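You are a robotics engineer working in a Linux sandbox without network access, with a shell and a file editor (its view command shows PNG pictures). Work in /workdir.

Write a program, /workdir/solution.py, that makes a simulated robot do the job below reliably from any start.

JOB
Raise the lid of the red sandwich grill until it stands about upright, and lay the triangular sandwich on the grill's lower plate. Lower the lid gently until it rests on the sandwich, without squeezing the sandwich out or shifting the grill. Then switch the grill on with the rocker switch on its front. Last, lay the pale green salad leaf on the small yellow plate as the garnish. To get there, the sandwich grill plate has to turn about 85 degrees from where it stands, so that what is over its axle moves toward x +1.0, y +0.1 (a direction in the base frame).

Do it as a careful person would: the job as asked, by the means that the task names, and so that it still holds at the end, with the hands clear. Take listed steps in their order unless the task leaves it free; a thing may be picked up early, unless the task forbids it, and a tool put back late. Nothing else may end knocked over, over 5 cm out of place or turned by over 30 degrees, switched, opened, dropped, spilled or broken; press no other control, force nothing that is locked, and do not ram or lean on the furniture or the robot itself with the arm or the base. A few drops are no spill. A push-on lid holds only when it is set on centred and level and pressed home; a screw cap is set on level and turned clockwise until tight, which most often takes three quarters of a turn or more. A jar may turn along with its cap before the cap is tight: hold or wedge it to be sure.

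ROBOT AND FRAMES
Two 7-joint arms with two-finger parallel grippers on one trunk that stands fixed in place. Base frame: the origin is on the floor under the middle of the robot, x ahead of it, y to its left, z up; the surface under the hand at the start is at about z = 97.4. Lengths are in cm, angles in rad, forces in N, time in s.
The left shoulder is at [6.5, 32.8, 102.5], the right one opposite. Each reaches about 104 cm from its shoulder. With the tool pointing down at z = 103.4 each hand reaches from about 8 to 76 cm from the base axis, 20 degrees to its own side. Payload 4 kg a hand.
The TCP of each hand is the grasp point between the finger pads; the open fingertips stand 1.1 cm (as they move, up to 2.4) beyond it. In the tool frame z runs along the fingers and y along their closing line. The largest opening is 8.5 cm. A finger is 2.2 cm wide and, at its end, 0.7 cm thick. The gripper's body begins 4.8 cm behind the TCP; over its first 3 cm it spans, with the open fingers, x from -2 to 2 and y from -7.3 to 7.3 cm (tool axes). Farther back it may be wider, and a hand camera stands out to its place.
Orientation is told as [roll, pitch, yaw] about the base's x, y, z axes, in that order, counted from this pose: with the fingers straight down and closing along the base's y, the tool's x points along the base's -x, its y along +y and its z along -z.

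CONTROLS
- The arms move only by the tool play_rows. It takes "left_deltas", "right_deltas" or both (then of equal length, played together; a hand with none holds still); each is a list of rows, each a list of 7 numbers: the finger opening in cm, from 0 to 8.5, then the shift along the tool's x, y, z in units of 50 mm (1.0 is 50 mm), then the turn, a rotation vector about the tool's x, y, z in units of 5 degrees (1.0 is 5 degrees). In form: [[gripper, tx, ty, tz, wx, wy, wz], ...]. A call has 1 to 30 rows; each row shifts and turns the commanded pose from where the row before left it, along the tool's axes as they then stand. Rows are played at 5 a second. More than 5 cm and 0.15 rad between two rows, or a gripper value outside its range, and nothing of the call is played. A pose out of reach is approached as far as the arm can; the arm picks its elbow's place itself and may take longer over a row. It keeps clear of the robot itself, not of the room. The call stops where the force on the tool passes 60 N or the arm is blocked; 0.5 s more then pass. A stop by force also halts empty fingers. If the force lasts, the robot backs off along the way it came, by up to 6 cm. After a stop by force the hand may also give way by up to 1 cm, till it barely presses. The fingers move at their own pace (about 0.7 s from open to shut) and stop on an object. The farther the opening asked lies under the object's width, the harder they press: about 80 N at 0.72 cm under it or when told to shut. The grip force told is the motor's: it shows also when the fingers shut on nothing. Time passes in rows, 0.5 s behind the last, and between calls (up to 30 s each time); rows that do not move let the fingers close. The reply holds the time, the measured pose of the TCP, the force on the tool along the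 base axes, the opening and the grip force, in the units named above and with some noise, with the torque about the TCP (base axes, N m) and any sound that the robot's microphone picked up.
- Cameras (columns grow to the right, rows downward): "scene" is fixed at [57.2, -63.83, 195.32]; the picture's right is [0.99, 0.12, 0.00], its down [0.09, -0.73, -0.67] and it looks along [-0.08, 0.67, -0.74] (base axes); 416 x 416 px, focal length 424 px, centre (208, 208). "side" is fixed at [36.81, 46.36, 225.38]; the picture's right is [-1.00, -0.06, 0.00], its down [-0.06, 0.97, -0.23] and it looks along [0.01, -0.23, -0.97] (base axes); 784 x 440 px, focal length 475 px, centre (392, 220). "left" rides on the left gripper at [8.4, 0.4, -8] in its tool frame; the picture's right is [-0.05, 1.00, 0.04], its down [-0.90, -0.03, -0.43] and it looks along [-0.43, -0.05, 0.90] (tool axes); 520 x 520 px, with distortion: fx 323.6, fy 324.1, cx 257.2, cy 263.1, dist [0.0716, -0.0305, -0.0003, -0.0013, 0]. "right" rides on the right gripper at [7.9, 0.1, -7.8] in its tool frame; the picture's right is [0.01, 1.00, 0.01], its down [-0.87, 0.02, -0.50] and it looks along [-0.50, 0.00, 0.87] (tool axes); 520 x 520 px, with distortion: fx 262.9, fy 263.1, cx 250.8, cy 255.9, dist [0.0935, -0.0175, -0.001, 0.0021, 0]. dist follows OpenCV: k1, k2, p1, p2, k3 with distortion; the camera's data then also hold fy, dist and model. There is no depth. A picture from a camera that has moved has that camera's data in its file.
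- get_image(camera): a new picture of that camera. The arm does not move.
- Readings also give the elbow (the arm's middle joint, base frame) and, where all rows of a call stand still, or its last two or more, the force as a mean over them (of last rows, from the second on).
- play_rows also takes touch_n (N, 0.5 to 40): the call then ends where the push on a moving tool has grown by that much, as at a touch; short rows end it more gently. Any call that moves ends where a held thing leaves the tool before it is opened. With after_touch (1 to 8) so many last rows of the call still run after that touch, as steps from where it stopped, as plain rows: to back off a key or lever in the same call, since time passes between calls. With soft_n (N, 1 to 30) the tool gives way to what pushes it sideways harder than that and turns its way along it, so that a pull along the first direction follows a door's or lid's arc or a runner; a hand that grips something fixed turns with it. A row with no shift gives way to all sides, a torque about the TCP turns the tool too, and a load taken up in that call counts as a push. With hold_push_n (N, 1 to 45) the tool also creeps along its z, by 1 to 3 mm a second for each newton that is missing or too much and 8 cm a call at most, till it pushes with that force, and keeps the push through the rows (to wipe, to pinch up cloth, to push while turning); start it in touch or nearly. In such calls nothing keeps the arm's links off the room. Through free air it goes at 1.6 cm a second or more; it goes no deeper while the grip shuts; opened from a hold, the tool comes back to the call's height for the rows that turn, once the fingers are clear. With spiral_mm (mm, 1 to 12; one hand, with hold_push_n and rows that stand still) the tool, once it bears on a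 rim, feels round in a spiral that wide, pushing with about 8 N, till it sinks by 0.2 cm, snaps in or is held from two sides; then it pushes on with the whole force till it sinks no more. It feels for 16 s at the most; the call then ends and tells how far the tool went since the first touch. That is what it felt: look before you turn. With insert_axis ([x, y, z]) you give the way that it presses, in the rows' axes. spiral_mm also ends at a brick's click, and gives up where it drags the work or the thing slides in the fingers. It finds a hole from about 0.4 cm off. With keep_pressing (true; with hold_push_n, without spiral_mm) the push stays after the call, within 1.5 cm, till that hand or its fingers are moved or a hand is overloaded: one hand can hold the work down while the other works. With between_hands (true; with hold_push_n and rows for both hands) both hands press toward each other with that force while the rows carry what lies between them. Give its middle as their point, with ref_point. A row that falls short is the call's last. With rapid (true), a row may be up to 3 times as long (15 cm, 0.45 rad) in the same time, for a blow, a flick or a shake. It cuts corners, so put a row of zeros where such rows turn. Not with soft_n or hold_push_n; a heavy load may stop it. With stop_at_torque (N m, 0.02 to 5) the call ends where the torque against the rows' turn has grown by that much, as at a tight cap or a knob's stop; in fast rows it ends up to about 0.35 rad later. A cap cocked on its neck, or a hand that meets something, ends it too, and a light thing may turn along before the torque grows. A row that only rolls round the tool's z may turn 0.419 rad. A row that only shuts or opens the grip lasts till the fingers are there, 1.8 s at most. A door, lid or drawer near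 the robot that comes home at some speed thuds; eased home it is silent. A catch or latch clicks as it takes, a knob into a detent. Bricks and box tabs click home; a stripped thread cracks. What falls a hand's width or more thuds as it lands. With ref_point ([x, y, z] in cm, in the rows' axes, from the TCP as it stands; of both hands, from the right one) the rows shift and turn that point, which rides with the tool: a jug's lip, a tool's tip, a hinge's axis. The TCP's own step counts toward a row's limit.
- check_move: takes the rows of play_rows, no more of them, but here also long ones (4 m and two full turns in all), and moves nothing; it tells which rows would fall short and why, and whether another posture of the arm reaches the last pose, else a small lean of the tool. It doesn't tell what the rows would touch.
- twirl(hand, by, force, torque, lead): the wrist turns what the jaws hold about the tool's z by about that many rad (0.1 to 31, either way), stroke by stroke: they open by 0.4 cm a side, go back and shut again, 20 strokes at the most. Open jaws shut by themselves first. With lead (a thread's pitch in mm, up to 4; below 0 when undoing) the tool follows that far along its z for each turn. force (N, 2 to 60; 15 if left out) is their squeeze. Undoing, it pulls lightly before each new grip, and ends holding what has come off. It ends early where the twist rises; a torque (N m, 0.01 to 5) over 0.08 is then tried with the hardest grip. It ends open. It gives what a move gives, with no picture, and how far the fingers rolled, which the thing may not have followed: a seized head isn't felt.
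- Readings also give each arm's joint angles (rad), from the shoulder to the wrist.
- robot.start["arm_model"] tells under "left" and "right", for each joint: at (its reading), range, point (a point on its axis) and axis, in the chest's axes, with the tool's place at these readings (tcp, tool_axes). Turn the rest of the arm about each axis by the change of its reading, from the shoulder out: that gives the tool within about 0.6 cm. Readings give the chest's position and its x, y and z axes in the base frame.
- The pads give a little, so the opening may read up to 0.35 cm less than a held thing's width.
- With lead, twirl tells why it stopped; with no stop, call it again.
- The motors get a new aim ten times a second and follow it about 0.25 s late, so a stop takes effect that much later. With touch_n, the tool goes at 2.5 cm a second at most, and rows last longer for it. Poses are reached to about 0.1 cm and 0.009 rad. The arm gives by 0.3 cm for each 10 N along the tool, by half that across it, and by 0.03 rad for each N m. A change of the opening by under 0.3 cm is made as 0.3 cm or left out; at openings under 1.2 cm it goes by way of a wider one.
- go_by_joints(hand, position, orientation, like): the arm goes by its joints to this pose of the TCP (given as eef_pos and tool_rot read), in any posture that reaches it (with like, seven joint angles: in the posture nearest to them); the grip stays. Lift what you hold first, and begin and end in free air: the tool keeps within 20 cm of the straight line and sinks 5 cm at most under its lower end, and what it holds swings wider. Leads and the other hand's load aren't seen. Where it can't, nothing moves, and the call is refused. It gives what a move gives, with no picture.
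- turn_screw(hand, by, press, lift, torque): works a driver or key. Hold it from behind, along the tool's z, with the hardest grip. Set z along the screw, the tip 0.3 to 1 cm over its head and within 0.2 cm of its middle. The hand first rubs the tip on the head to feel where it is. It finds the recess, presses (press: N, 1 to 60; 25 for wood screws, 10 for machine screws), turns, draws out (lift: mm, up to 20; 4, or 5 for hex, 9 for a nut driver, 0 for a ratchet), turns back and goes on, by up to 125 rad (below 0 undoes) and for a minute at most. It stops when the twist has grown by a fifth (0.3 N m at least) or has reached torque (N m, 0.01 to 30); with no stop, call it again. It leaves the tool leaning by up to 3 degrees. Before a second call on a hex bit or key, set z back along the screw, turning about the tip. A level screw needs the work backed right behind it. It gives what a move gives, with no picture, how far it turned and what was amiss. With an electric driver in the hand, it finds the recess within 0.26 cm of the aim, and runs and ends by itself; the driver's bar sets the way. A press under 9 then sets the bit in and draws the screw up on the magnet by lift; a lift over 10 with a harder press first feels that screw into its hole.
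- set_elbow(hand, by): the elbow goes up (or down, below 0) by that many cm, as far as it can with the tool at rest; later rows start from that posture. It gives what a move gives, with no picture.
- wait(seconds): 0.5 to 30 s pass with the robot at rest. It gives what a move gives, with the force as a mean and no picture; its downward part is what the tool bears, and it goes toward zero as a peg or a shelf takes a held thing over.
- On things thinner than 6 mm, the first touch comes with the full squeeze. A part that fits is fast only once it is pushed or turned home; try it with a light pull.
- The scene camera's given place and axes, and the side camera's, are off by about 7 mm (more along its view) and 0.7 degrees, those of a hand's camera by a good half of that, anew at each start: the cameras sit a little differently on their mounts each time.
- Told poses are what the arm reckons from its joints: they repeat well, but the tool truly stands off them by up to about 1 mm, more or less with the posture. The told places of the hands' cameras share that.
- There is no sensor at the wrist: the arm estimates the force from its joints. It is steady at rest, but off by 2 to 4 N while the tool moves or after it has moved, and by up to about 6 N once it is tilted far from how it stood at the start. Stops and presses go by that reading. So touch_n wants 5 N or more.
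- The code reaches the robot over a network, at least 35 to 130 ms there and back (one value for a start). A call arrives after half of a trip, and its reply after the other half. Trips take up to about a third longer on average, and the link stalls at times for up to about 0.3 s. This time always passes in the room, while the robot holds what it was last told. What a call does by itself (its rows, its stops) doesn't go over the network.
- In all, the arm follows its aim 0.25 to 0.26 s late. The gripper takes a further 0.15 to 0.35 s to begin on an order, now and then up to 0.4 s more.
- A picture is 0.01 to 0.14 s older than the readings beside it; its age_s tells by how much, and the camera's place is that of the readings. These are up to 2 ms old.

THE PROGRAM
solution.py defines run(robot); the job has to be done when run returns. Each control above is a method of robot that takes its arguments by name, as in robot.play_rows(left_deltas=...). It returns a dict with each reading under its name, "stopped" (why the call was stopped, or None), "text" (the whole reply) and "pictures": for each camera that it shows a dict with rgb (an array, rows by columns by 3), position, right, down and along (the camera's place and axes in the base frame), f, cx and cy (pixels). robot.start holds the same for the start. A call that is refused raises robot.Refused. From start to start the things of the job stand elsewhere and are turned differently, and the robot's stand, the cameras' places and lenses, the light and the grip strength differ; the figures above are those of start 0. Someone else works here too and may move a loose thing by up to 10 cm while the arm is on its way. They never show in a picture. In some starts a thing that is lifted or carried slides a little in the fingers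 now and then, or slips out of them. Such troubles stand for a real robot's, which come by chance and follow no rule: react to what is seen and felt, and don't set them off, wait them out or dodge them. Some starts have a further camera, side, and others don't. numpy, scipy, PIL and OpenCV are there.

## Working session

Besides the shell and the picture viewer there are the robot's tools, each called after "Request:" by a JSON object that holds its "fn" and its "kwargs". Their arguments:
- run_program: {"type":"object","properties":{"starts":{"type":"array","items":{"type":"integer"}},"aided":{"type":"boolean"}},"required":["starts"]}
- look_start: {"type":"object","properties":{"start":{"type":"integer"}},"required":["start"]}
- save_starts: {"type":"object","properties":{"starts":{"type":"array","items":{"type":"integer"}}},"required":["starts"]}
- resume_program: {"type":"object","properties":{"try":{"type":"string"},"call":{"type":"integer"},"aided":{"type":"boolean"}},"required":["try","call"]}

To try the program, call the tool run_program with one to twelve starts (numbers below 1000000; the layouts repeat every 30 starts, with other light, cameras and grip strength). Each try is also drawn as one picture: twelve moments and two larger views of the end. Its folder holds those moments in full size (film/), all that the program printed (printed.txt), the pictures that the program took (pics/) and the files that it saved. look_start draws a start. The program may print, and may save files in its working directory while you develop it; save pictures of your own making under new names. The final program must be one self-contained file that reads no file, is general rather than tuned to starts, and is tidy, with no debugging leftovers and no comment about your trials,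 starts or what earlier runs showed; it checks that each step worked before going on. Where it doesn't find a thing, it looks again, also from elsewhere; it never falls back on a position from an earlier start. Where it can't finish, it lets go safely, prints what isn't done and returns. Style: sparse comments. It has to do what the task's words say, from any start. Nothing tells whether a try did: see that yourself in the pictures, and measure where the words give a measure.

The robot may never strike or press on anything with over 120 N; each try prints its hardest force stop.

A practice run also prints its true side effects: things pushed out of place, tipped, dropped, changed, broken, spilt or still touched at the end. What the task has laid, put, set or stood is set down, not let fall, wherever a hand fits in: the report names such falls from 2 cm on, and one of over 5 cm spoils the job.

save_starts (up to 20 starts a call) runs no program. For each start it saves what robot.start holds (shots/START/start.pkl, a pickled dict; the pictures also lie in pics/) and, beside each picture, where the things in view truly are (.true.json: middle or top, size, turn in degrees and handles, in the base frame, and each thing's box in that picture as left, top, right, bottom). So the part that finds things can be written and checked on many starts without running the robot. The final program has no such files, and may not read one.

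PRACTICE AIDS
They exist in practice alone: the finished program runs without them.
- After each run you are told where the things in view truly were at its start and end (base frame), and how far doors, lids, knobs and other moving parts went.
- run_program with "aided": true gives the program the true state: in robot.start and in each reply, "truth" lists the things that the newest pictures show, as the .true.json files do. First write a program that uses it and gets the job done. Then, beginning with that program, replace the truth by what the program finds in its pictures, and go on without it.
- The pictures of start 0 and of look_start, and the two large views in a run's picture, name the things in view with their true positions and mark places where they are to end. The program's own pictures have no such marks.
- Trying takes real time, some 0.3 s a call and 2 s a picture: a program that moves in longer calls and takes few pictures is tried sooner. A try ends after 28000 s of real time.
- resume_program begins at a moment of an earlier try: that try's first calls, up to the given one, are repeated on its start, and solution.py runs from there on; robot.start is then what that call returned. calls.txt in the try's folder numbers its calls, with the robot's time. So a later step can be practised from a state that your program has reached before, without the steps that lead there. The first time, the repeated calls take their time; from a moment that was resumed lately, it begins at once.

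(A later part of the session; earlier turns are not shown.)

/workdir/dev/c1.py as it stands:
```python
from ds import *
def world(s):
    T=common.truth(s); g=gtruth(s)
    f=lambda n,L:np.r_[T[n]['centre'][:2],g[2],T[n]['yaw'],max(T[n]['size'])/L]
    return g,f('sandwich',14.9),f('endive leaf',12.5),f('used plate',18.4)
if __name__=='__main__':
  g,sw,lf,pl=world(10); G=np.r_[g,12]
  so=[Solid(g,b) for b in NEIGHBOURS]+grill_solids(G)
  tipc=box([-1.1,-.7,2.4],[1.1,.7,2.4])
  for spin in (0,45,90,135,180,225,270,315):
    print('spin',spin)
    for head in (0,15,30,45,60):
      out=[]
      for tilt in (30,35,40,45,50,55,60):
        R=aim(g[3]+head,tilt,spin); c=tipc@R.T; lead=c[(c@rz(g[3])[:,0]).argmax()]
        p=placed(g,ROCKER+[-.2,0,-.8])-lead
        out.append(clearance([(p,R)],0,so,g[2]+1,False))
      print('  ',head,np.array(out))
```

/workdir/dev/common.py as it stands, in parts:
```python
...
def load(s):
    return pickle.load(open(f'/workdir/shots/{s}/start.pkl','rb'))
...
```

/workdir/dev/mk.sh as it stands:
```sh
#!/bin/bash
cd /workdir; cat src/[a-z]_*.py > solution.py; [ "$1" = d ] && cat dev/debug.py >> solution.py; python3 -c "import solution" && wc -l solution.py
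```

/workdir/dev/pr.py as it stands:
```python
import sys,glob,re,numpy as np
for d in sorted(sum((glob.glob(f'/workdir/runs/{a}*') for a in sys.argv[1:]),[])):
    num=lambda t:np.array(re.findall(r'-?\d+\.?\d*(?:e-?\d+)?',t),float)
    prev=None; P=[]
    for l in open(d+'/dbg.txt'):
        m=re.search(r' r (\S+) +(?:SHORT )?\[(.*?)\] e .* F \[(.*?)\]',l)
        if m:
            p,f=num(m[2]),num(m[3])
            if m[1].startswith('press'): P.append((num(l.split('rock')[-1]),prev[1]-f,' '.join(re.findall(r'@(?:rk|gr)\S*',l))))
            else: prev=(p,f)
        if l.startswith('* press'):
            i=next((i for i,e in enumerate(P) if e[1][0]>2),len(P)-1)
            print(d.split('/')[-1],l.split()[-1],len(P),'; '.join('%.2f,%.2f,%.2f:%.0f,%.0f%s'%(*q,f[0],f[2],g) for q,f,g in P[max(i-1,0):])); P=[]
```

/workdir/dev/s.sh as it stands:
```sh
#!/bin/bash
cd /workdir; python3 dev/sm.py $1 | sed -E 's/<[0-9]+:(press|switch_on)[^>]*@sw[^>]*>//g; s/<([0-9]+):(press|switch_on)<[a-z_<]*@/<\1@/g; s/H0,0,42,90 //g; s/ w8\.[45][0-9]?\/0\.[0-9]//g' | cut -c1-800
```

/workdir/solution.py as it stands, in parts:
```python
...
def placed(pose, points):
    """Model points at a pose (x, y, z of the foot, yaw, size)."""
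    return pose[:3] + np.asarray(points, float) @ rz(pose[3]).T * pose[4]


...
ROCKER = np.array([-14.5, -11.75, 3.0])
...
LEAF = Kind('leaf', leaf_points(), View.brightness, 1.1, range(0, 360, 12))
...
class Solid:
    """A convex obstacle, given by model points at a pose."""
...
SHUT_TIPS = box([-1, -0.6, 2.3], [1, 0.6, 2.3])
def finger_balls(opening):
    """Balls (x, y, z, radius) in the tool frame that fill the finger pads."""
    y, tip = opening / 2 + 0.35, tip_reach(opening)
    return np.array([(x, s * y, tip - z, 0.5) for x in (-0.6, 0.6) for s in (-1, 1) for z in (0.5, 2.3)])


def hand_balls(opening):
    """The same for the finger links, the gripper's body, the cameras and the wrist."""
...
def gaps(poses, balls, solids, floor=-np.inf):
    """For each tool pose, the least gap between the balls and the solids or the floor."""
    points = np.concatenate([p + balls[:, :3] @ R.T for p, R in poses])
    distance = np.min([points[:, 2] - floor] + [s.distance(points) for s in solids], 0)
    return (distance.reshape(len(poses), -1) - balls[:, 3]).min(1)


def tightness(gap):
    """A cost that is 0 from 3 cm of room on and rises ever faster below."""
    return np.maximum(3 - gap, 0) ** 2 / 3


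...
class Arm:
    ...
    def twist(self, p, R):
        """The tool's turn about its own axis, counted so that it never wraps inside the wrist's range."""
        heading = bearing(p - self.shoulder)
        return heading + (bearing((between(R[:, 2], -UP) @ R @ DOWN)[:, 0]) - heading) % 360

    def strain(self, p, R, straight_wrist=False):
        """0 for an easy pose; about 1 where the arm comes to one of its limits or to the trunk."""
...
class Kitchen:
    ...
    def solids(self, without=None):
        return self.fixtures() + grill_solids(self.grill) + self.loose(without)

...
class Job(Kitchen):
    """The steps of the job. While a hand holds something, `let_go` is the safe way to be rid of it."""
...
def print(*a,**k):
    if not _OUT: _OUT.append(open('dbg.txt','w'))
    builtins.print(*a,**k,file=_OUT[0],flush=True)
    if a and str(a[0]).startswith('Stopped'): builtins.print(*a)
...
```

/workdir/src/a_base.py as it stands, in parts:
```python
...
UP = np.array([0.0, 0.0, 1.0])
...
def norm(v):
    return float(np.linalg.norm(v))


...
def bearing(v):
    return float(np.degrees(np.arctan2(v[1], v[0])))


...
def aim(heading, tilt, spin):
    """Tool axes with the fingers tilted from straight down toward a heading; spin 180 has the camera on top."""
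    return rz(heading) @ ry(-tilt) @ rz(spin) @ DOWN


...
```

Request:
{"fn": "run_program", "kwargs": {"starts": [6,55,62,63,64,65], "aided": true}}

```text
start 6: the program ran to its end; ended at 449 s after 269 calls; force stops 0; side effects: none; picture: runs/030_start6/film.png
truly, at the start (base frame, cm): sandwich grill plate middle [62.0, 13.6, 94.4], turned to -0.0 degrees (shut 0.0, open 100.0); sandwich middle [36.9, 12.4, 87.8], turned 152.0 degrees; sandwich grill switch middle [51.5, 3.0, 88.3], turned to -7.0 degrees (shut -7.0, open 7.0); endive leaf middle [33.9, 1.7, 86.3], turned 121.0 degrees; used plate middle [39.6, -17.6, 86.6], turned -32.0 degrees; toaster oven temperature dial middle [51.9, 43.3, 103.8], turned to 0.0 degrees (shut 0.0, open 270.0); rice cup middle [39.6, -39.6, 89.7], turned -51.0 degrees; toaster oven timer dial middle [51.9, 43.3, 94.5], turned to 0.0 degrees (shut 0.0, open 270.0); rice cooker heat dial middle [52.4, -22.3, 90.6], turned to 210.0 degrees (shut 210.0, open 0.0); popping corn cup middle [49.2, -49.4, 89.7], turned -139.0 degrees; rice cooker lid middle [64.7, -22.1, 105.9], turned -89.0 degrees; rice cooker middle [64.7, -22.1, 94.6], turned -89.0 degrees; toaster oven door middle [52.8, 64.0, 99.2], turned to -0.0 degrees (shut 0.0, open 88.0); sandwich grill middle [64.2, 13.6, 88.8], turned -89.0 degrees; can cupboard drawer middle [47.9, 28.8, 72.1], slid to 0.0 (shut 0.0, open 38.3); popcorn bowl middle [54.8, -64.3, 89.7], turned -120.0 degrees
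truly, at the end (base frame, cm): sandwich grill plate middle [64.0, 14.3, 96.8], turned to 10.6 degrees (shut 0.0, open 100.0); sandwich middle [61.7, 12.9, 93.0]; sandwich grill switch middle [53.3, 3.4, 88.3], turned to -7.0 degrees (shut -7.0, open 7.0); endive leaf middle [37.1, 9.4, 86.3], turned 23.0 degrees; used plate middle [39.6, -17.6, 86.6], turned -32.0 degrees; toaster oven temperature dial middle [51.9, 43.3, 103.8], turned to 0.0 degrees (shut 0.0, open 270.0); rice cooker lid middle [64.7, -22.1, 105.9], turned -89.0 degrees; toaster oven timer dial middle [51.9, 43.3, 94.5], turned to 0.0 degrees (shut 0.0, open 270.0); rice cup middle [39.6, -39.6, 89.7], turned -51.0 degrees; rice cooker heat dial middle [52.4, -22.3, 90.6], turned to 210.0 degrees (shut 210.0, open 0.0); popping corn cup middle [49.2, -49.4, 89.7], turned -139.0 degrees; rice cooker middle [64.7, -22.1, 94.6], turned -89.0 degrees; toaster oven door middle [52.8, 64.0, 99.2], turned to -0.0 degrees (shut 0.0, open 88.0); grocery carton middle [67.0, -3.6, 142.2], turned -86.0 degrees
truly, parts that move: sandwich grill plate turns from 0 (shut) to 100 (open) degrees: -0 at the start, -0 to 100 on the way, 10.6 at the end; sandwich grill switch turns from -7 (shut) to 7 (open) degrees: -7 at the start, -7 to -5.9 on the way, -7 at the end; toaster oven temperature dial turns from 0 (shut) to 270 (open) degrees: 0 at the start, 0 to 0 on the way, 0 at the end; toaster oven timer dial turns from 0 (shut) to 270 (open) degrees: 0 at the start, 0 to 0 on the way, 0 at the end; rice cooker heat dial turns from 210 (shut) to 0 (open) degrees: 210 at the start, 210 to 210 on the way, 210 at the end; toaster oven door turns from 0 (shut) to 88 (open) degrees: -0 at the start, -0 to -0 on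 the way, -0 at the end; can cupboard drawer slides from 0 (shut) to 383 (open) mm: 0 at the start, 0 to 0 on the way, 0 at the end
Stopped: the grill's lamp did not come on. Not done: switching the grill on, laying the leaf on the plate.

start 55: the program ran to its end; ended at 292 s after 177 calls; force stops 0; side effects: none; picture: runs/030_start55/film.png
truly, at the start (base frame, cm): sandwich grill plate middle [71.3, 14.8, 106.8], turned to -0.0 degrees (shut 0.0, open 100.0); sandwich middle [42.1, 44.9, 99.3], turned 157.0 degrees; sandwich grill switch middle [59.9, 2.3, 99.8], turned to -7.0 degrees (shut -7.0, open 7.0); endive leaf middle [38.6, 19.2, 97.6], turned -113.0 degrees; used plate middle [51.5, -22.6, 97.9], turned -175.0 degrees; rice cup middle [51.1, -41.2, 101.4], turned -51.0 degrees; toaster oven temperature dial middle [58.6, 48.1, 117.4], turned to 0.0 degrees (shut 0.0, open 270.0); toaster oven timer dial middle [58.6, 48.1, 106.8], turned to 0.0 degrees (shut 0.0, open 270.0); rice cooker heat dial middle [62.0, -26.4, 102.4], turned to 210.0 degrees (shut 210.0, open 0.0); popping corn cup middle [66.2, -49.0, 101.4], turned -94.0 degrees; can cupboard drawer middle [54.7, 31.4, 81.4], slid to 0.0 (shut 0.0, open 43.5); rice cooker lid middle [75.9, -25.6, 119.8], turned -87.0 degrees; rice cooker middle [75.9, -25.6, 107.0], turned -87.0 degrees; sandwich grill middle [73.8, 14.9, 100.4], turned -87.0 degrees; toaster oven door middle [58.8, 71.6, 112.2], turned to -0.0 degrees (shut 0.0, open 88.0)
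truly, at the end (base frame, cm): sandwich grill plate middle [72.5, 15.1, 110.0], turned to 12.5 degrees (shut 0.0, open 100.0); sandwich middle [71.1, 15.8, 105.2]; sandwich grill switch middle [60.4, 2.4, 99.8], turned to 7.0 degrees (shut -7.0, open 7.0); endive leaf middle [51.3, -23.0, 98.4], turned -157.0 degrees; used plate middle [51.5, -22.6, 97.9], turned -175.0 degrees; rice cup middle [51.1, -41.2, 101.4], turned -51.0 degrees; toaster oven temperature dial middle [58.6, 48.1, 117.4], turned to 0.0 degrees (shut 0.0, open 270.0); rice cooker heat dial middle [62.0, -26.4, 102.4], turned to 210.0 degrees (shut 210.0, open 0.0); toaster oven timer dial middle [58.6, 48.1, 106.8], turned to 0.0 degrees (shut 0.0, open 270.0); rice cooker lid middle [75.9, -25.6, 119.8], turned -87.0 degrees; popping corn cup middle [66.2, -49.0, 101.4], turned -94.0 degrees; rice cooker middle [75.9, -25.6, 107.0], turned -87.0 degrees; can cupboard drawer middle [54.7, 31.4, 81.4], slid to 0.0 (shut 0.0, open 43.5); sandwich grill middle [74.1, 15.2, 100.4], turned -86.0 degrees
truly, parts that move: sandwich grill plate turns from 0 (shut) to 100 (open) degrees: -0 at the start, -0 to 100 on the way, 12.5 at the end; sandwich grill switch turns from -7 (shut) to 7 (open) degrees: -7 at the start, -7 to 7 on the way, 7 at the end; toaster oven temperature dial turns from 0 (shut) to 270 (open) degrees: 0 at the start, 0 to 0 on the way, 0 at the end; toaster oven timer dial turns from 0 (shut) to 270 (open) degrees: 0 at the start, 0 to 0 on the way, 0 at the end; rice cooker heat dial turns from 210 (shut) to 0 (open) degrees: 210 at the start, 210 to 210 on the way, 210 at the end; can cupboard drawer slides from 0 (shut) to 435 (open) mm: 0 at the start, 0 to 0 on the way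, 0 at the end; toaster oven door turns from 0 (shut) to 88 (open) degrees: -0 at the start, -0 to -0 on the way, -0 at the end

start 62: the program ran to its end; ended at 226 s after 130 calls; force stops 0; side effects: none; picture: runs/030_start62/film.png
truly, at the start (base frame, cm): sandwich grill plate middle [68.9, 4.4, 95.4], turned to -0.0 degrees (shut 0.0, open 100.0); sandwich middle [42.4, 36.7, 88.8], turned 106.0 degrees; sandwich grill switch middle [57.8, -5.5, 89.3], turned to -7.0 degrees (shut -7.0, open 7.0); endive leaf middle [43.5, 6.1, 87.3], turned 97.0 degrees; used plate middle [42.9, -18.6, 87.6], turned 15.0 degrees; rice cup middle [43.3, -39.0, 90.7], turned -134.0 degrees; toaster oven temperature dial middle [60.5, 34.7, 104.8], turned to 0.0 degrees (shut 0.0, open 270.0); toaster oven timer dial middle [60.5, 34.7, 95.5], turned to 0.0 degrees (shut 0.0, open 270.0); rice cooker heat dial middle [57.3, -30.9, 91.6], turned to 210.0 degrees (shut 210.0, open 0.0); rice cooker lid middle [69.6, -31.3, 106.9], turned -92.0 degrees; popping corn cup middle [51.0, -57.2, 90.7], turned -90.0 degrees; toaster oven door middle [62.6, 55.3, 100.2], turned to -0.0 degrees (shut 0.0, open 88.0); rice cooker middle [69.6, -31.3, 95.6], turned -92.0 degrees; bread roll middle [44.4, 62.5, 88.9]
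truly, at the end (base frame, cm): sandwich grill plate middle [69.6, 4.4, 98.0], turned to 11.6 degrees (shut 0.0, open 100.0); sandwich middle [68.2, 5.6, 93.9]; sandwich grill switch middle [57.8, -5.5, 89.3], turned to 7.0 degrees (shut -7.0, open 7.0); endive leaf middle [42.7, -18.3, 88.1], turned 67.0 degrees; used plate middle [42.9, -18.6, 87.6], turned 15.0 degrees; toaster oven temperature dial middle [60.5, 34.7, 104.8], turned to 0.0 degrees (shut 0.0, open 270.0); rice cup middle [43.3, -39.0, 90.7], turned -134.0 degrees; toaster oven timer dial middle [60.5, 34.7, 95.5], turned to 0.0 degrees (shut 0.0, open 270.0); rice cooker lid middle [69.6, -31.3, 106.9], turned -92.0 degrees; rice cooker heat dial middle [57.3, -30.9, 91.6], turned to 210.0 degrees (shut 210.0, open 0.0); toaster oven door middle [62.6, 55.3, 100.2], turned to -0.0 degrees (shut 0.0, open 88.0); rice cooker middle [69.6, -31.3, 95.6], turned -92.0 degrees; popping corn cup middle [51.0, -57.2, 90.7], turned -90.0 degrees
truly, parts that move: sandwich grill plate turns from 0 (shut) to 100 (open) degrees: -0 at the start, -0 to 100 on the way, 11.6 at the end; sandwich grill switch turns from -7 (shut) to 7 (open) degrees: -7 at the start, -7 to 7 on the way, 7 at the end; toaster oven temperature dial turns from 0 (shut) to 270 (open) degrees: 0 at the start, 0 to 0 on the way, 0 at the end; toaster oven timer dial turns from 0 (shut) to 270 (open) degrees: 0 at the start, 0 to 0 on the way, 0 at the end; rice cooker heat dial turns from 210 (shut) to 0 (open) degrees: 210 at the start, 210 to 210 on the way, 210 at the end; toaster oven door turns from 0 (shut) to 88 (open) degrees: -0 at the start, -0 to -0 on the way, -0 at the end; can cupboard drawer slides from 0 (shut) to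 384 (open) mm: 0 at the start, 0 to 0 on the way, 0 at the end

start 63: the program ran to its end; ended at 309 s after 184 calls; force stops 0; side effects: none; picture: runs/030_start63/film.png
truly, at the start (base frame, cm): sandwich grill plate middle [60.8, 19.5, 95.2], turned to -0.0 degrees (shut 0.0, open 100.0); sandwich middle [33.0, 13.1, 88.5], turned -109.0 degrees; sandwich grill switch middle [51.0, 8.1, 89.0], turned to -7.0 degrees (shut -7.0, open 7.0); endive leaf middle [36.4, 2.5, 87.0], turned -81.0 degrees; used plate middle [39.8, -14.1, 87.4], turned -98.0 degrees; toaster oven temperature dial middle [48.5, 48.6, 104.6], turned to 0.0 degrees (shut 0.0, open 270.0); rice cup middle [43.9, -35.4, 90.4], turned -63.0 degrees; toaster oven timer dial middle [48.5, 48.6, 95.2], turned to 0.0 degrees (shut 0.0, open 270.0); rice cooker heat dial middle [53.8, -17.3, 91.3], turned to 210.0 degrees (shut 210.0, open 0.0); popping corn cup middle [58.8, -41.0, 90.4], turned -142.0 degrees; rice cooker lid middle [66.1, -16.1, 106.7], turned -85.0 degrees; sandwich grill middle [63.0, 19.7, 89.6], turned -85.0 degrees; rice cooker middle [66.1, -16.1, 95.4], turned -85.0 degrees; popcorn bowl middle [60.1, -55.7, 90.3], turned -116.0 degrees; toaster oven door middle [47.9, 69.5, 100.0], turned to -0.0 degrees (shut 0.0, open 88.0); can cupboard drawer middle [45.6, 33.8, 72.7], slid to 0.0 (shut 0.0, open 38.6)
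truly, at the end (base frame, cm): sandwich grill plate middle [62.1, 20.0, 97.7], turned to 11.2 degrees (shut 0.0, open 100.0); sandwich middle [60.2, 18.3, 93.7]; sandwich grill switch middle [52.0, 8.3, 89.0], turned to 7.0 degrees (shut -7.0, open 7.0); endive leaf middle [39.8, -14.3, 87.8], turned -142.0 degrees; used plate middle [39.8, -14.1, 87.4], turned -98.0 degrees; toaster oven temperature dial middle [48.5, 48.6, 104.6], turned to 0.0 degrees (shut 0.0, open 270.0); rice cup middle [43.9, -35.4, 90.4], turned -63.0 degrees; toaster oven timer dial middle [48.5, 48.6, 95.2], turned to 0.0 degrees (shut 0.0, open 270.0); rice cooker lid middle [66.1, -16.1, 106.7], turned -85.0 degrees; rice cooker heat dial middle [53.8, -17.3, 91.3], turned to 210.0 degrees (shut 210.0, open 0.0); popping corn cup middle [58.8, -41.0, 90.4], turned -142.0 degrees; sandwich grill middle [63.6, 20.2, 89.6], turned -83.0 degrees; rice cooker middle [66.1, -16.1, 95.4], turned -85.0 degrees
truly, parts that move: sandwich grill plate turns from 0 (shut) to 100 (open) degrees: -0 at the start, -0 to 100 on the way, 11.2 at the end; sandwich grill switch turns from -7 (shut) to 7 (open) degrees: -7 at the start, -7 to 7 on the way, 7 at the end; toaster oven temperature dial turns from 0 (shut) to 270 (open) degrees: 0 at the start, 0 to 0 on the way, 0 at the end; toaster oven timer dial turns from 0 (shut) to 270 (open) degrees: 0 at the start, 0 to 0 on the way, 0 at the end; rice cooker heat dial turns from 210 (shut) to 0 (open) degrees: 210 at the start, 210 to 210 on the way, 210 at the end; toaster oven door turns from 0 (shut) to 88 (open) degrees: -0 at the start, -0 to -0 on the way, -0 at the end; can cupboard drawer slides from 0 (shut) to 386 (open) mm: 0 at the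 start, 0 to 0 on the way, 0 at the end; pan cupboard drawer slides from 0 (shut) to 386 (open) mm: 0 at the start, 0 to 0 on the way, 0 at the end

start 64: the program ran to its end; ended at 223 s after 131 calls; force stops 0; side effects: none; picture: runs/030_start64/film.png
truly, at the start (base frame, cm): sandwich grill plate middle [66.6, 10.2, 106.0], turned to -0.0 degrees (shut 0.0, open 100.0); sandwich middle [42.3, 24.3, 98.5], turned -102.0 degrees; sandwich grill switch middle [53.9, -0.8, 99.1], turned to -7.0 degrees (shut -7.0, open 7.0); endive leaf middle [37.9, -0.5, 96.8], turned -81.0 degrees; used plate middle [37.5, -20.0, 97.2], turned 3.0 degrees; rice cup middle [43.8, -37.5, 100.6], turned -46.0 degrees; rice cooker heat dial middle [52.8, -29.4, 101.6], turned to 210.0 degrees (shut 210.0, open 0.0); toaster oven temperature dial middle [57.7, 44.4, 116.5], turned to 0.0 degrees (shut 0.0, open 270.0); toaster oven timer dial middle [57.7, 44.4, 106.0], turned to 0.0 degrees (shut 0.0, open 270.0); popping corn cup middle [45.2, -57.8, 100.6], turned -139.0 degrees; rice cooker lid middle [66.6, -30.1, 118.9], turned -93.0 degrees; rice cooker middle [66.6, -30.1, 106.2], turned -93.0 degrees; can cupboard drawer middle [52.0, 28.4, 80.8], slid to 0.0 (shut 0.0, open 43.2); bread roll middle [42.0, 69.4, 98.6]; toaster oven door middle [60.4, 67.6, 111.3], turned to -0.0 degrees (shut 0.0, open 88.0); sandwich grill middle [69.0, 10.1, 99.7], turned -93.0 degrees
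truly, at the end (base frame, cm): sandwich grill plate middle [67.4, 10.1, 109.1], turned to 12.4 degrees (shut 0.0, open 100.0); sandwich middle [65.0, 9.2, 104.4]; sandwich grill switch middle [53.9, -0.8, 99.0], turned to 7.0 degrees (shut -7.0, open 7.0); endive leaf middle [38.0, -19.7, 97.6], turned -109.0 degrees; used plate middle [37.5, -20.0, 97.2], turned 3.0 degrees; rice cup middle [43.8, -37.5, 100.6], turned -46.0 degrees; toaster oven temperature dial middle [57.7, 44.4, 116.5], turned to 0.0 degrees (shut 0.0, open 270.0); rice cooker heat dial middle [52.8, -29.4, 101.6], turned to 210.0 degrees (shut 210.0, open 0.0); rice cooker lid middle [66.6, -30.1, 118.9], turned -93.0 degrees; toaster oven timer dial middle [57.7, 44.4, 106.0], turned to 0.0 degrees (shut 0.0, open 270.0); rice cooker middle [66.6, -30.1, 106.2], turned -93.0 degrees; popping corn cup middle [45.2, -57.8, 100.6], turned -139.0 degrees; sandwich grill middle [69.0, 10.1, 99.7], turned -93.0 degrees; can cupboard drawer middle [52.0, 28.4, 80.8], slid to 0.0 (shut 0.0, open 43.2)
truly, parts that move: sandwich grill plate turns from 0 (shut) to 100 (open) degrees: -0 at the start, -0 to 100 on the way, 12.4 at the end; sandwich grill switch turns from -7 (shut) to 7 (open) degrees: -7 at the start, -7 to 7 on the way, 7 at the end; rice cooker heat dial turns from 210 (shut) to 0 (open) degrees: 210 at the start, 210 to 210 on the way, 210 at the end; toaster oven temperature dial turns from 0 (shut) to 270 (open) degrees: 0 at the start, 0 to 0 on the way, 0 at the end; toaster oven timer dial turns from 0 (shut) to 270 (open) degrees: 0 at the start, 0 to 0 on the way, 0 at the end; can cupboard drawer slides from 0 (shut) to 432 (open) mm: 0 at the start, 0 to 0 on the way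, 0 at the end; toaster oven door turns from 0 (shut) to 88 (open) degrees: -0 at the start, -0 to -0 on the way, -0 at the end

start 65: the program ran to its end; ended at 242 s after 136 calls; force stops 0; side effects: none; picture: runs/030_start65/film.png
truly, at the start (base frame, cm): sandwich grill plate middle [65.2, 7.4, 94.1], turned to -0.0 degrees (shut 0.0, open 100.0); sandwich middle [42.8, 42.3, 87.5], turned 141.0 degrees; endive leaf middle [44.0, -0.7, 86.0], turned 40.0 degrees; used plate middle [41.1, -19.6, 86.3], turned 65.0 degrees; rice cooker lid middle [65.3, -28.3, 105.6], turned -93.0 degrees; toaster oven temperature dial middle [57.3, 37.7, 103.4], turned to 0.0 degrees (shut 0.0, open 270.0); rice cooker heat dial middle [53.1, -27.6, 90.3], turned to 210.0 degrees (shut 210.0, open 0.0); rice cooker middle [65.3, -28.3, 94.3], turned -93.0 degrees; popping corn cup middle [49.7, -46.3, 89.4], turned -99.0 degrees; toaster oven timer dial middle [57.3, 37.7, 94.2], turned to 0.0 degrees (shut 0.0, open 270.0); rice cup middle [37.6, -43.8, 89.4], turned -152.0 degrees; toaster oven door middle [59.6, 58.2, 98.8], turned to -0.0 degrees (shut 0.0, open 88.0); bread roll middle [43.6, 60.0, 87.6]; popcorn bowl middle [50.5, -66.3, 89.3], turned -60.0 degrees; rice cooker cord middle [83.6, -37.0, 89.1]; grocery carton middle [68.9, -10.1, 142.5], turned -90.0 degrees
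truly, at the end (base frame, cm): sandwich grill plate middle [65.8, 7.4, 96.7], turned to 11.6 degrees (shut 0.0, open 100.0); sandwich middle [64.6, 8.5, 92.6]; sandwich grill switch middle [54.0, -2.4, 88.0], turned to 7.0 degrees (shut -7.0, open 7.0); endive leaf middle [41.1, -19.5, 86.7], turned 42.0 degrees; used plate middle [41.1, -19.6, 86.3], turned 65.0 degrees; toaster oven temperature dial middle [57.3, 37.7, 103.4], turned to 0.0 degrees (shut 0.0, open 270.0); rice cooker lid middle [65.3, -28.3, 105.6], turned -93.0 degrees; toaster oven timer dial middle [57.3, 37.7, 94.2], turned to 0.0 degrees (shut 0.0, open 270.0); rice cooker heat dial middle [53.1, -27.6, 90.3], turned to 210.0 degrees (shut 210.0, open 0.0); rice cup middle [37.6, -43.8, 89.4], turned -152.0 degrees; popping corn cup middle [49.7, -46.3, 89.4], turned -99.0 degrees; rice cooker middle [65.3, -28.3, 94.3], turned -93.0 degrees; grocery carton middle [68.9, -10.1, 142.5], turned -90.0 degrees; toaster oven door middle [59.6, 58.2, 98.8], turned to -0.0 degrees (shut 0.0, open 88.0)
truly, parts that move: sandwich grill plate turns from 0 (shut) to 100 (open) degrees: -0 at the start, -0 to 100 on the way, 11.6 at the end; toaster oven temperature dial turns from 0 (shut) to 270 (open) degrees: 0 at the start, 0 to 0 on the way, 0 at the end; rice cooker heat dial turns from 210 (shut) to 0 (open) degrees: 210 at the start, 210 to 210 on the way, 210 at the end; toaster oven timer dial turns from 0 (shut) to 270 (open) degrees: 0 at the start, 0 to 0 on the way, 0 at the end; toaster oven door turns from 0 (shut) to 88 (open) degrees: -0 at the start, -0 to -0 on the way, -0 at the end; can cupboard drawer slides from 0 (shut) to 382 (open) mm: 0 at the start, 0 to 0 on the way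, 0 at the end; sandwich grill switch turns from -7 (shut) to 7 (open) degrees: -7 at the start, -7 to 7 on the way, 7 at the end
```

```bash
cd /workdir; dev/s.sh 030; python3 dev/pr.py 030
```

```text
030_start55 no-sa g[0.03 0.01 0.17] yaw-0.1 k0.4 m0.99 top97 bar0.9[-0.1,1.0] sa:t20h-23w157 w6.84/4.2 top66 bar0.3[-0.2,0.7] L28 pr:t45h13w153 <184@gr[74.0,15.0,100.4](-86.0,0)> PF14 L29 pr:t45h14w154 BRACE <234@gr[74.2,15.1,100.4](-85.0,0)> PT22 L218 le:t20h-24w156 
   !268 r grip<pick<garnish<_run_cod SHORT stopped in row 1 (right hand): the held thing left the tool @lf[38.6,19.4,98.1](-113.0
    
    F ['25@234:press<swit', '24@233:press<swit', '24@232:press<swit'] qmax [2.3 0.9 2.8 2.  1.8 1.7 2. ] q6min 0.2
030_start6 g[-0.25 -0.05  0.23] yaw-0.2 k0.1 m0.99 H0,0,28,90 top97 bar1.0[0.9,1.5] sa:t30h152w152 w5.95/3.8 J H0,0,28,90 top66 bar0.6[0.0,1.1] L29 pr:t55h21w141 PF11 L29 pr:t55h11w121 
   !219 r travel<switch_on<_run_code SHORT right hand out of reach, approached as far as the arm can: row 14 (row 14: the arm would meet the robot's body; short by 0.7 cm an
    J BRACE <254@gr[64.4,13.6,88.8](-88.0,0)> <259@gr[64.6,13.7,88.8](-87.0,0)>  <261@gr[64.8,13.8,88.8](-87.0,0)> <262@gr[64.9,14.0,88.8](-87.0,0)> <267@sandwichgrillcord[83.4,4.2,89.5](None,None)>  <268@gr[64.7,13.9,88.8](-88.0,0)> PF25 L28 
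   !287 r travel<look<look_at_grill< SHORT right hand out of reach, approached as far as the arm can: row 13 (row 13: joint 3, 5, 7 at its end (1 is at the shoulder); short 
    
   !JOINTS 290 r ease<unwind<look<look_at_g q [-1.8 0.4 -2.5 1.6 -2.6 -1.5 2.4]
    J pr:t55h22w142 BRACE <347@gr[64.9,14.0,88.8](-88.0,0)> <348@lid11.3> <349@gr[65.1,14.0,88.8](-87.0,0)> <352@gr[65.3,14.2,88.8](-87.0,0)> <357@gr[65.1,14.2,88.8](-87.0,0)> PF19 L26 pr:t55h23w143 BRACE <405@gr[65.3,14.2,88.8](-87.0,0)> <409@gr[65.5,14.3,88.8](-87.0,0)> <414@gr[65.7,14.4,88.8](-87.0,0)> <421@lid10.8>  PF22 L29 
   Stopped: the grill's lamp did not come on. Not done: switching the grill on, laying the leaf on the plate. 
    F ['28@267:press<swit', '26@420:press<swit', '26@266:press<swit'] qmax [2.2 1.4 2.9 2.3 3.1 1.9 3.1] q6min -1.5
030_start62 no-sa g[-0.19 -0.06  0.04] yaw-0.3 k-0.1 m0.98 top97 bar0.8[0.6,1.0] sa:t20h-74w106 w5.81/4.2 top66 bar0.8[0.1,1.1] L27 pr:t50h8w108 PT3 L232 J le:t20h7w187 
    F ['7@44:swing<rais', '6@48:swing<rais', '6@113:swing<let_'] qmax [2.2 0.8 2.7 2.2 2.3 1.7 2.4] q6min -0.3
030_start63 g[-0.21 -0.05  0.25] yaw-0.2 k0.1 m0.99 H0,0,28,90 top97 bar1.0[0.8,1.3] sa:t20h-109w71 sa:t20h-107w73 w5.95/3.5 H0,0,28,90 top66 bar0.6[-0.1,1.0] L33 pr:t55h55w195 <190@gr[63.2,19.8,89.6](-84.0,0)> PF15 L34 pr:t55h56w196 BRACE <238@gr[63.4,19.9,89.6](-83.0,0)>  <239@gr[63.6,20.0,89.6](-83.0,0)> <241@gr[63.8,20.1,89.6](-83.0,0)> <242@sandwichgrillcord[83.0,11.6,90.2](None,None)>  <246@gr[63.6,20.2,89.6](-83.0,0)> PT17 L220 le:t20h9w189 
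    F ['18@243:press<swit', '18@238:press<swit', '17@243:press<swit'] qmax [2.2 0.8 2.6 2.3 2.5 1.6 2.1] q6min 0.5
030_start64 g[-0.05  0.03  0.1 ] yaw0.0 k-0.5 m0.98 top97 bar0.6[-0.5,0.9] J sa:t20h-102w78 w6.56/4.7 top66 bar0.7[-0.8,1.2] L33 pr:t40h7w147 PT10 L182 le:t20h9w189 
    F ['11@182:press<swit', '10@182:press<swit', '8@181:press<swit'] qmax [2.4 0.7 2.6 2.  1.3 1.5 2.1] q6min -0.1
030_start65 <JOINTS:ease<get_ready<_ru@grocerycarton[68.9,-10.1,142.5](-90.0,0)> <25:travel<look<find_g@grocerycarton[75.2,-10.3,142.5](-92.0,0)> <32:travel<look<look_a@grocerycarton[68.9,-10.1,142.5](-90.0,0)> no-sa g[-0.09  0.    0.08] yaw0.1 k-0.3 m0.98 <50:swing<raise_lid<_r@grocerycarton[75.2,-10.3,142.5](-92.0,0)> <59:swing<raise_lid<_r@grocerycarton[68.9,-10.1,142.5](-90.0,0)> top97 <68:leave_bar<raise_li@grocerycarton[75.2,-10.3,142.5](-92.0,0)> <73:travel<look<look_a@grocerycarton[68.9,-10.1,142.5](-90.0,0)> bar0.6[0.2,0.9] sa:t30h42w222 no-sa no-sa sa:t20h-39w141 w5.52/5.2 <116:travel<take_bar<lo@grocerycarton[75.2,-10.3,142.5](-92.0,0)> <120:take_bar<lower_lid@grocerycarton[68.9,-10.1,142.5](-90.0,0)> <129:swing<let_down<low@grocerycarton[75.2,-10.3,142.5](-92.0,0)> top66 <142:l
    F ['9@45:swing<rais', '8@49:swing<rais', '8@50:swing<rais'] qmax [2.1 0.8 2.4 2.5 2.4 1.5 2.1] q6min -1.0
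030_start55 False 15 -0.49,0.06,-0.44:0,-1; -0.40,0.05,-0.48:3,-2; -0.38,0.06,-0.48:4,-2; -0.38,0.06,-0.48:6,-3; -0.37,0.06,-0.48:10,-5; -0.36,0.06,-0.49:13,-8@rk-6.4; -0.26,0.09,-0.49:13,-8; -0.29,0.12,-0.51:12,-7; -0.34,0.14,-0.57:14,-8; -0.34,0.18,-0.61:15,-9@gr[74.0,15.0,100.4](-86.0,0); -1.36,0.17,-0.59:1,-0@rk-7.0
030_start55 True 19 -0.93,-0.18,-0.39:0,-1; -0.79,-0.12,-0.30:2,-1; -0.68,-0.18,-0.32:2,-1; -0.58,-0.16,-0.36:2,-1; -0.47,-0.17,-0.35:0,-0; -0.35,-0.11,-0.34:1,-2; -0.32,-0.11,-0.35:3,-2; -0.30,-0.11,-0.35:5,-1; -0.29,-0.11,-0.35:8,-3; -0.29,-0.11,-0.35:10,-5; -0.28,-0.11,-0.35:13,-8@rk-6.5; -0.28,-0.11,-0.35:15,-9; -0.27,-0.10,-0.35:20,-11; -0.32,-0.11,-0.41:21,-13@rk-5.9; -0.33,-0.08,-0.46:22,-11; -0.27,-0.08,-0.50:23,-11; -0.27,-0.07,-0.54:24,-11@gr[74.2,15.1,100.4](-85.0,0); -0.18,-0.09,-0.91:17,-5@rk7.0; -1.17,-0.26,-0.90:2,-0
030_start6 False 13 -0.46,0.08,-0.49:1,-2; -0.42,0.07,-0.51:4,-3; -0.42,0.07,-0.51:7,-4; -0.45,0.09,-0.61:9,-6; -0.35,0.06,-0.84:7,-2; -0.16,0.05,-1.00:5,0; -1.30,-0.01,-0.93:-0,-1
030_start6 False 29 -0.33,-0.23,-0.39:0,1; -0.29,-0.24,-0.41:3,1; -0.26,-0.21,-0.45:6,-1; -0.27,-0.20,-0.54:8,-2; -0.27,-0.20,-0.63:10,-3@rk-6.5; -0.27,-0.19,-0.63:11,-4; -0.26,-0.19,-0.63:13,-4; -0.23,-0.16,-0.83:12,0; -0.05,-0.15,-0.99:9,2@gr[64.4,13.6,88.8](-88.0,0); -0.01,-0.16,-1.00:11,3; -0.05,-0.17,-1.00:12,3; 0.00,-0.19,-1.00:12,3; -0.09,-0.19,-0.99:13,3; -0.01,-0.19,-0.99:14,2; -0.09,-0.21,-1.00:16,1@gr[64.6,13.7,88.8](-87.0,0); -0.09,-0.21,-1.00:19,0; -0.01,-0.22,-1.01:19,-0@gr[64.8,13.8,88.8](-87.0,0); -0.01,-0.21,-1.01:18,-0; -0.07,-0.16,-1.01:19,-3@gr[64.9,14.0,88.8](-87.0,0); -0.02,-0.15,-1.03:20,-5; -0.01,-0.14,-1.04:22,-7; -0.07,-0.15,-1.06:21,-9@rk-5.9; -0.05,-0.15,-1.11:22,-10; -0.09,-0.24,-1.17:24,-10; -1.47,-0.30,-1.17:-2,1@rk-7.0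 @gr[64.7,13.9,88.8](-88.0,0)
030_start6 False 23 -0.56,-0.11,-0.17:1,-0; -0.42,-0.12,-0.19:2,0; -0.38,-0.12,-0.19:4,0; -0.33,-0.10,-0.20:6,-1; -0.40,-0.05,-0.33:8,-3; -0.40,-0.10,-0.40:8,-2; -0.38,-0.10,-0.41:9,-2; -0.37,-0.06,-0.52:11,-4@rk-6.5 @gr[64.9,14.0,88.8](-88.0,0); -0.39,-0.07,-0.55:13,-3; -0.44,-0.07,-0.59:13,-2; -0.35,-0.08,-0.57:14,-4@gr[65.1,14.0,88.8](-87.0,0); -0.39,-0.07,-0.56:15,-3; -0.43,-0.07,-0.59:17,-3; -0.33,-0.08,-0.61:18,-4@rk-6.0; -0.34,-0.10,-0.61:17,-2@gr[65.3,14.2,88.8](-87.0,0); -0.39,-0.09,-0.63:18,-3; -0.08,-0.13,-0.95:13,2@rk-6.5; -0.06,-0.13,-0.96:15,0; -0.05,-0.22,-0.96:15,-3; -1.41,-0.23,-0.90:1,-1@rk-7.0 @gr[65.1,14.2,88.8](-87.0,0)
030_start6 False 26 -0.45,-0.12,-0.48:2,0; -0.37,-0.09,-0.45:4,-0; -0.44,-0.05,-0.44:4,-2@gr[65.3,14.2,88.8](-87.0,0); -0.44,-0.06,-0.44:6,-2; -0.41,-0.04,-0.51:7,-2; -0.47,-0.03,-0.53:9,-4@rk-6.5; -0.37,-0.06,-0.60:10,-3; -0.15,-0.08,-0.96:7,1@gr[65.5,14.3,88.8](-87.0,0); -0.14,-0.08,-0.95:10,1; -0.11,-0.07,-0.95:12,0; -0.16,-0.17,-0.95:12,0; -0.14,-0.15,-0.95:14,-0; -0.09,-0.14,-0.95:14,-0; -0.14,-0.12,-0.96:15,-1@gr[65.7,14.4,88.8](-87.0,0); -0.07,-0.12,-0.97:16,-4; -0.05,-0.11,-0.97:16,-5; -0.10,-0.08,-0.97:17,-7; -0.03,-0.07,-0.98:19,-10; -0.03,-0.08,-0.98:18,-11; -0.03,-0.07,-0.98:20,-13; -0.08,-0.06,-0.98:21,-16; -1.27,-0.22,-0.92:-0,-3@rk-7.0
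030_start62 True 9 -0.20,0.04,-0.54:2,-3@rk7.0; -1.11,0.05,-0.50:-2,-2
030_start63 False 17 -0.36,0.01,-0.40:2,1; -0.35,0.00,-0.40:2,1; -0.32,0.01,-0.43:6,-1; -0.32,0.06,-0.49:8,-2; -0.34,0.10,-0.62:10,-5@rk-6.3; -0.33,0.10,-0.64:11,-4; -0.34,0.19,-0.70:10,-2; -0.27,0.20,-0.73:13,-4; -0.32,0.19,-0.72:13,-2@gr[63.2,19.8,89.6](-84.0,0); -1.57,0.21,-0.75:-0,-0@rk-6.9
030_start63 True 22 -0.40,0.11,-0.29:2,-1; -0.37,0.14,-0.31:3,-1; -0.30,0.15,-0.33:4,-2; -0.29,0.15,-0.35:7,-3; -0.28,0.18,-0.39:8,-4; -0.25,0.18,-0.43:9,-4; -0.24,0.17,-0.43:12,-6; -0.29,0.20,-0.52:13,-4@rk-6.4; -0.33,0.20,-0.54:13,-4; -0.30,0.20,-0.55:16,-5; -0.27,0.20,-0.58:15,-4@gr[63.4,19.9,89.6](-83.0,0); -0.26,0.21,-0.59:12,-2@gr[63.6,20.0,89.6](-83.0,0); -0.32,0.25,-0.64:12,-3; -0.35,0.17,-0.64:11,-3@gr[63.8,20.1,89.6](-83.0,0); -0.29,0.15,-0.63:13,-4; -0.24,0.13,-0.67:15,-7; -0.31,0.12,-0.79:16,-7@rk-5.8; -0.00,-0.36,-1.32:11,-1@rk7.0; -1.35,-0.45,-1.29:-1,-4@gr[63.6,20.2,89.6](-83.0,0)
030_start64 True 10 -0.52,0.10,-0.52:1,-2; -0.44,0.11,-0.51:3,-2; -0.42,0.11,-0.51:5,-4; -0.41,0.11,-0.51:6,-5@rk-6.5; -0.40,0.12,-0.53:9,-6; -0.30,0.11,-0.66:8,-3@rk7.0; -0.97,0.11,-0.62:-2,-2
030_start65 True 9 -0.44,0.08,-0.44:0,-1; -0.41,0.09,-0.44:2,-1; -0.33,0.11,-0.46:5,-1@rk-6.5; -0.33,0.11,-0.47:7,-3; -0.34,0.12,-0.58:8,-3@rk7.0; -0.85,0.10,-0.59:-0,-2
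```

```bash
cd /workdir; cp -r src src_bak2; cat src/a_base.py | sed -n 1,80p; cat > dev/c8.py <<'E'
from c1 import *
import solution as S
from solution import *
class Rb: start=common.load(0)
J=S.Job(Rb); arm=J.right
for s in range(30):
    g,sw,lf,pl=world(s); J.grill=J.site=np.r_[g,12]; J.things={'leaf':lf,'plate':pl}; so=J.solids(LEAF); L=[Solid(lf,LEAF.points)]; out=[]
    for side in (1,-1):
        o=[]
        for heading,tilt in itertools.product(range(40,76,5),range(45,66,5)):
            z=aim(g[3]+heading,tilt,0)[:,2]; y=np.cross(z,J.inward)*side; y/=norm(y); R=np.c_[np.cross(y,z),y,z]
            c=SHUT_TIPS@R.T; low=c[(c@(J.inward-0.1*UP)).argmax()]
            p=placed(g,ROCKER+[-1,-0.45,-1.25])-low; lowest=p[2]+c[:,2].min()-g[2]
            way=(p-3*R[:,2]-1.5*J.inward+UP,R),(p-lowest*UP,R),(p,R),(p+J.inward,R)
            a=gaps(way,hand_balls(0),so).min(); b=gaps(way,hand_balls(0),[],g[2]).min(); tl=gaps(way,np.vstack([finger_balls(0),hand_balls(0)]),L).min(); st=arm.strain(p,R)
            o.append((tightness(min(a,b+.5))+tightness(max(3*tl,.6))/2+2*st**2+(1-abs(y[2]))*2,heading,tilt,a,b,tl,st,lowest,arm.twist(p,R)-bearing(p-arm.shoulder)))
        out.append('c%.1f h%d t%d room%.1f fl%.1f lf%.1f st%.2f low%.1f tw%.0f'%min(o))
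    print(s,*out,sep=' | ')
E
dev/mk.sh; cd dev; python3 c8.py
```

```text
"""Toast a sandwich in the red grill and lay the salad leaf on the yellow plate.

Lengths are in cm, angles in degrees. Things are found by fitting their outlines
in the hand cameras' pictures, and are looked at again right before each use.
"""
import collections
import itertools

import cv2
import numpy as np
from scipy.optimize import least_squares, minimize
from scipy.spatial import ConvexHull
from scipy.spatial.distance import cdist
from scipy.spatial.transform import Rotation as Rot

UP = np.array([0.0, 0.0, 1.0])
DOWN = np.diag([-1.0, 1.0, -1.0])
OPEN = 8.5
PAD_MIDDLE = 0.5


class Failed(Exception):
    """A step of the job did not work."""


# ---------------------------------------------------------------- geometry

def rx(a):
    return Rot.from_euler('x', a, degrees=True).as_matrix()


def ry(a):
    return Rot.from_euler('y', a, degrees=True).as_matrix()


def rz(a):
    return Rot.from_euler('z', a, degrees=True).as_matrix()


def norm(v):
    return float(np.linalg.norm(v))


def wrap(a):
    return (a + 180) % 360 - 180


def bearing(v):
    return float(np.degrees(np.arctan2(v[1], v[0])))


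def between(a, b):
    """The shortest rotation that takes direction a to direction b."""
    c = np.cross(a, b)
    return Rot.from_rotvec(c / max(norm(c), 1e-9) * np.arctan2(norm(c), np.dot(a, b))).as_matrix()


def aim(heading, tilt, spin):
    """Tool axes with the fingers tilted from straight down toward a heading; spin 180 has the camera on top."""
    return rz(heading) @ ry(-tilt) @ rz(spin) @ DOWN


def box(lo, hi):
    return np.array(list(itertools.product(*zip(lo, hi))), float)


def ring(n):
    a = np.arange(n) * 2 * np.pi / n
    return np.c_[np.cos(a), np.sin(a), np.zeros(n)]


BALL = np.vstack([ring(16) * np.cos(e) + UP * np.sin(e) for e in np.radians(np.arange(-67.5, 68, 22.5))] + [UP, -UP])


def swept(centres, radius):
    return (np.array(centres, float)[:, None] + BALL * radius).reshape(-1, 3)


def rounded_box(lo, hi, radius):
    corners = box(np.add(lo, radius), np.subtract(hi, radius))
1290 solution.py
0 | c1.6 h60 t45 room1.4 fl1.0 lf4.2 st0.09 low1.2 tw139 | c2.7 h55 t55 room1.8 fl0.3 lf0.9 st0.52 low1.1 tw314
1 | c2.1 h75 t45 room0.9 fl0.8 lf2.5 st0.00 low1.4 tw138 | c3.4 h55 t45 room0.6 fl1.1 lf2.2 st0.63 low1.1 tw312
2 | c2.3 h70 t50 room0.7 fl0.5 lf11.8 st0.00 low1.2 tw143 | c3.1 h75 t50 room0.9 fl0.5 lf11.9 st0.78 low1.3 tw325
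3 | c1.7 h60 t50 room1.2 fl0.7 lf2.8 st0.10 low1.0 tw133 | c2.2 h55 t50 room1.2 fl0.7 lf1.1 st0.47 low0.9 tw311
4 | c1.7 h65 t45 room1.2 fl1.0 lf5.2 st0.12 low1.3 tw136 | c2.1 h55 t50 room1.7 fl0.7 lf1.1 st0.47 low1.1 tw311
5 | c1.8 h70 t50 room1.0 fl0.5 lf1.8 st0.10 low1.2 tw137 | c2.3 h60 t50 room1.2 fl0.7 lf1.8 st0.53 low1.0 tw314
6 | c1.8 h70 t50 room1.1 fl0.5 lf7.2 st0.05 low1.2 tw136 | c2.2 h55 t50 room1.2 fl0.7 lf1.7 st0.47 low0.9 tw311
7 | c1.8 h65 t50 room1.3 fl0.6 lf9.7 st0.15 low1.1 tw133 | c2.1 h55 t50 room1.2 fl0.7 lf9.5 st0.46 low0.9 tw311
8 | c2.7 h65 t50 room1.3 fl0.6 lf-0.4 st0.02 low1.1 tw138 | c3.0 h40 t50 room1.6 fl1.0 lf-0.3 st0.52 low0.6 tw313
9 | c1.8 h65 t50 room1.3 fl0.6 lf8.8 st0.15 low1.1 tw138 | c2.3 h50 t50 room1.3 fl0.8 lf3.1 st0.56 low0.9 tw314
10 | c1.7 h60 t50 room1.2 fl0.7 lf5.1 st0.00 low1.0 tw141 | c2.4 h40 t50 room1.4 fl1.0 lf1.1 st0.60 low0.6 tw317
11 | c1.6 h60 t45 room1.4 fl1.0 lf7.5 st0.07 low1.2 tw141 | c2.2 h45 t50 room1.5 fl0.9 lf0.9 st0.58 low0.9 tw316
12 | c1.7 h65 t50 room1.3 fl0.6 lf11.6 st0.07 low1.2 tw134 | c1.9 h40 t50 room1.7 fl1.0 lf4.8 st0.43 low0.7 tw309
13 | c1.7 h60 t50 room1.5 fl0.7 lf5.1 st0.09 low1.2 tw138 | c2.2 h50 t50 room1.8 fl0.8 lf1.2 st0.56 low1.0 tw315
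14 | c1.7 h65 t45 room1.2 fl1.0 lf17.8 st0.03 low1.3 tw139 | c2.2 h55 t50 room1.7 fl0.7 lf14.2 st0.55 low1.1 tw315
15 | c1.7 h55 t45 room1.4 fl1.1 lf10.7 st0.16 low1.1 tw143 | c2.4 h45 t45 room1.7 fl1.3 lf4.7 st0.70 low0.9 tw321
16 | c1.6 h60 t45 room1.4 fl1.0 lf6.6 st0.04 low1.2 tw141 | c2.2 h45 t45 room1.8 fl1.3 lf1.8 st0.65 low0.9 tw318
17 | c1.8 h70 t50 room1.0 fl0.5 lf2.7 st0.00 low1.2 tw140 | c2.3 h40 t50 room1.4 fl1.0 lf2.4 st0.54 low0.6 tw313
18 | c1.7 h65 t45 room1.2 fl1.0 lf11.2 st0.14 low1.3 tw135 | c2.2 h60 t50 room1.5 fl0.7 lf8.6 st0.50 low1.2 tw312
19 | c1.8 h60 t45 room1.4 fl1.0 lf0.6 st0.15 low1.2 tw139 | c2.4 h50 t50 room1.8 fl0.8 lf0.6 st0.55 low1.0 tw315
20 | c1.7 h60 t45 room1.4 fl1.0 lf5.8 st0.24 low1.2 tw137 | c2.1 h50 t50 room1.8 fl0.8 lf2.8 st0.52 low1.0 tw312
21 | c1.5 h55 t45 room1.5 fl1.1 lf4.4 st0.21 low1.1 tw141 | c2.2 h45 t45 room1.8 fl1.3 lf1.8 st0.66 low0.9 tw320
22 | c2.1 h75 t45 room0.9 fl0.8 lf8.8 st0.00 low1.3 tw136 | c2.5 h75 t50 room0.9 fl0.5 lf8.8 st0.55 low1.3 tw315
23 | c1.6 h60 t45 room1.4 fl1.0 lf4.0 st0.13 low1.2 tw138 | c2.5 h50 t50 room1.8 fl0.8 lf1.9 st0.65 low1.0 tw314
24 | c2.8 h65 t45 room1.2 fl1.0 lf0.1 st0.28 low1.2 tw135 | c3.2 h55 t45 room1.3 fl1.1 lf0.1 st0.51 low1.1 tw312
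25 | c1.5 h55 t45 room1.5 fl1.1 lf17.7 st0.20 low1.1 tw141 | c2.3 h45 t50 room2.0 fl0.9 lf14.3 st0.60 low0.9 tw317
26 | c1.6 h60 t45 room1.4 fl1.0 lf6.9 st0.07 low1.2 tw140 | c2.2 h45 t50 room2.0 fl0.9 lf5.4 st0.56 low0.9 tw315
27 | c1.7 h65 t50 room1.3 fl0.6 lf3.4 st0.07 low1.2 tw140 | c2.4 h55 t50 room1.4 fl0.7 lf1.1 st0.61 low1.0 tw317
28 | c2.1 h70 t50 room1.1 fl0.5 lf8.8 st0.40 low1.2 tw138 | c2.4 h65 t50 room1.3 fl0.6 lf7.4 st0.59 low1.1 tw317
29 | c1.6 h55 t45 room1.5 fl1.1 lf5.5 st0.22 low1.1 tw138 | c2.4 h45 t50 room1.6 fl0.9 lf4.7 st0.66 low0.9 tw314
```

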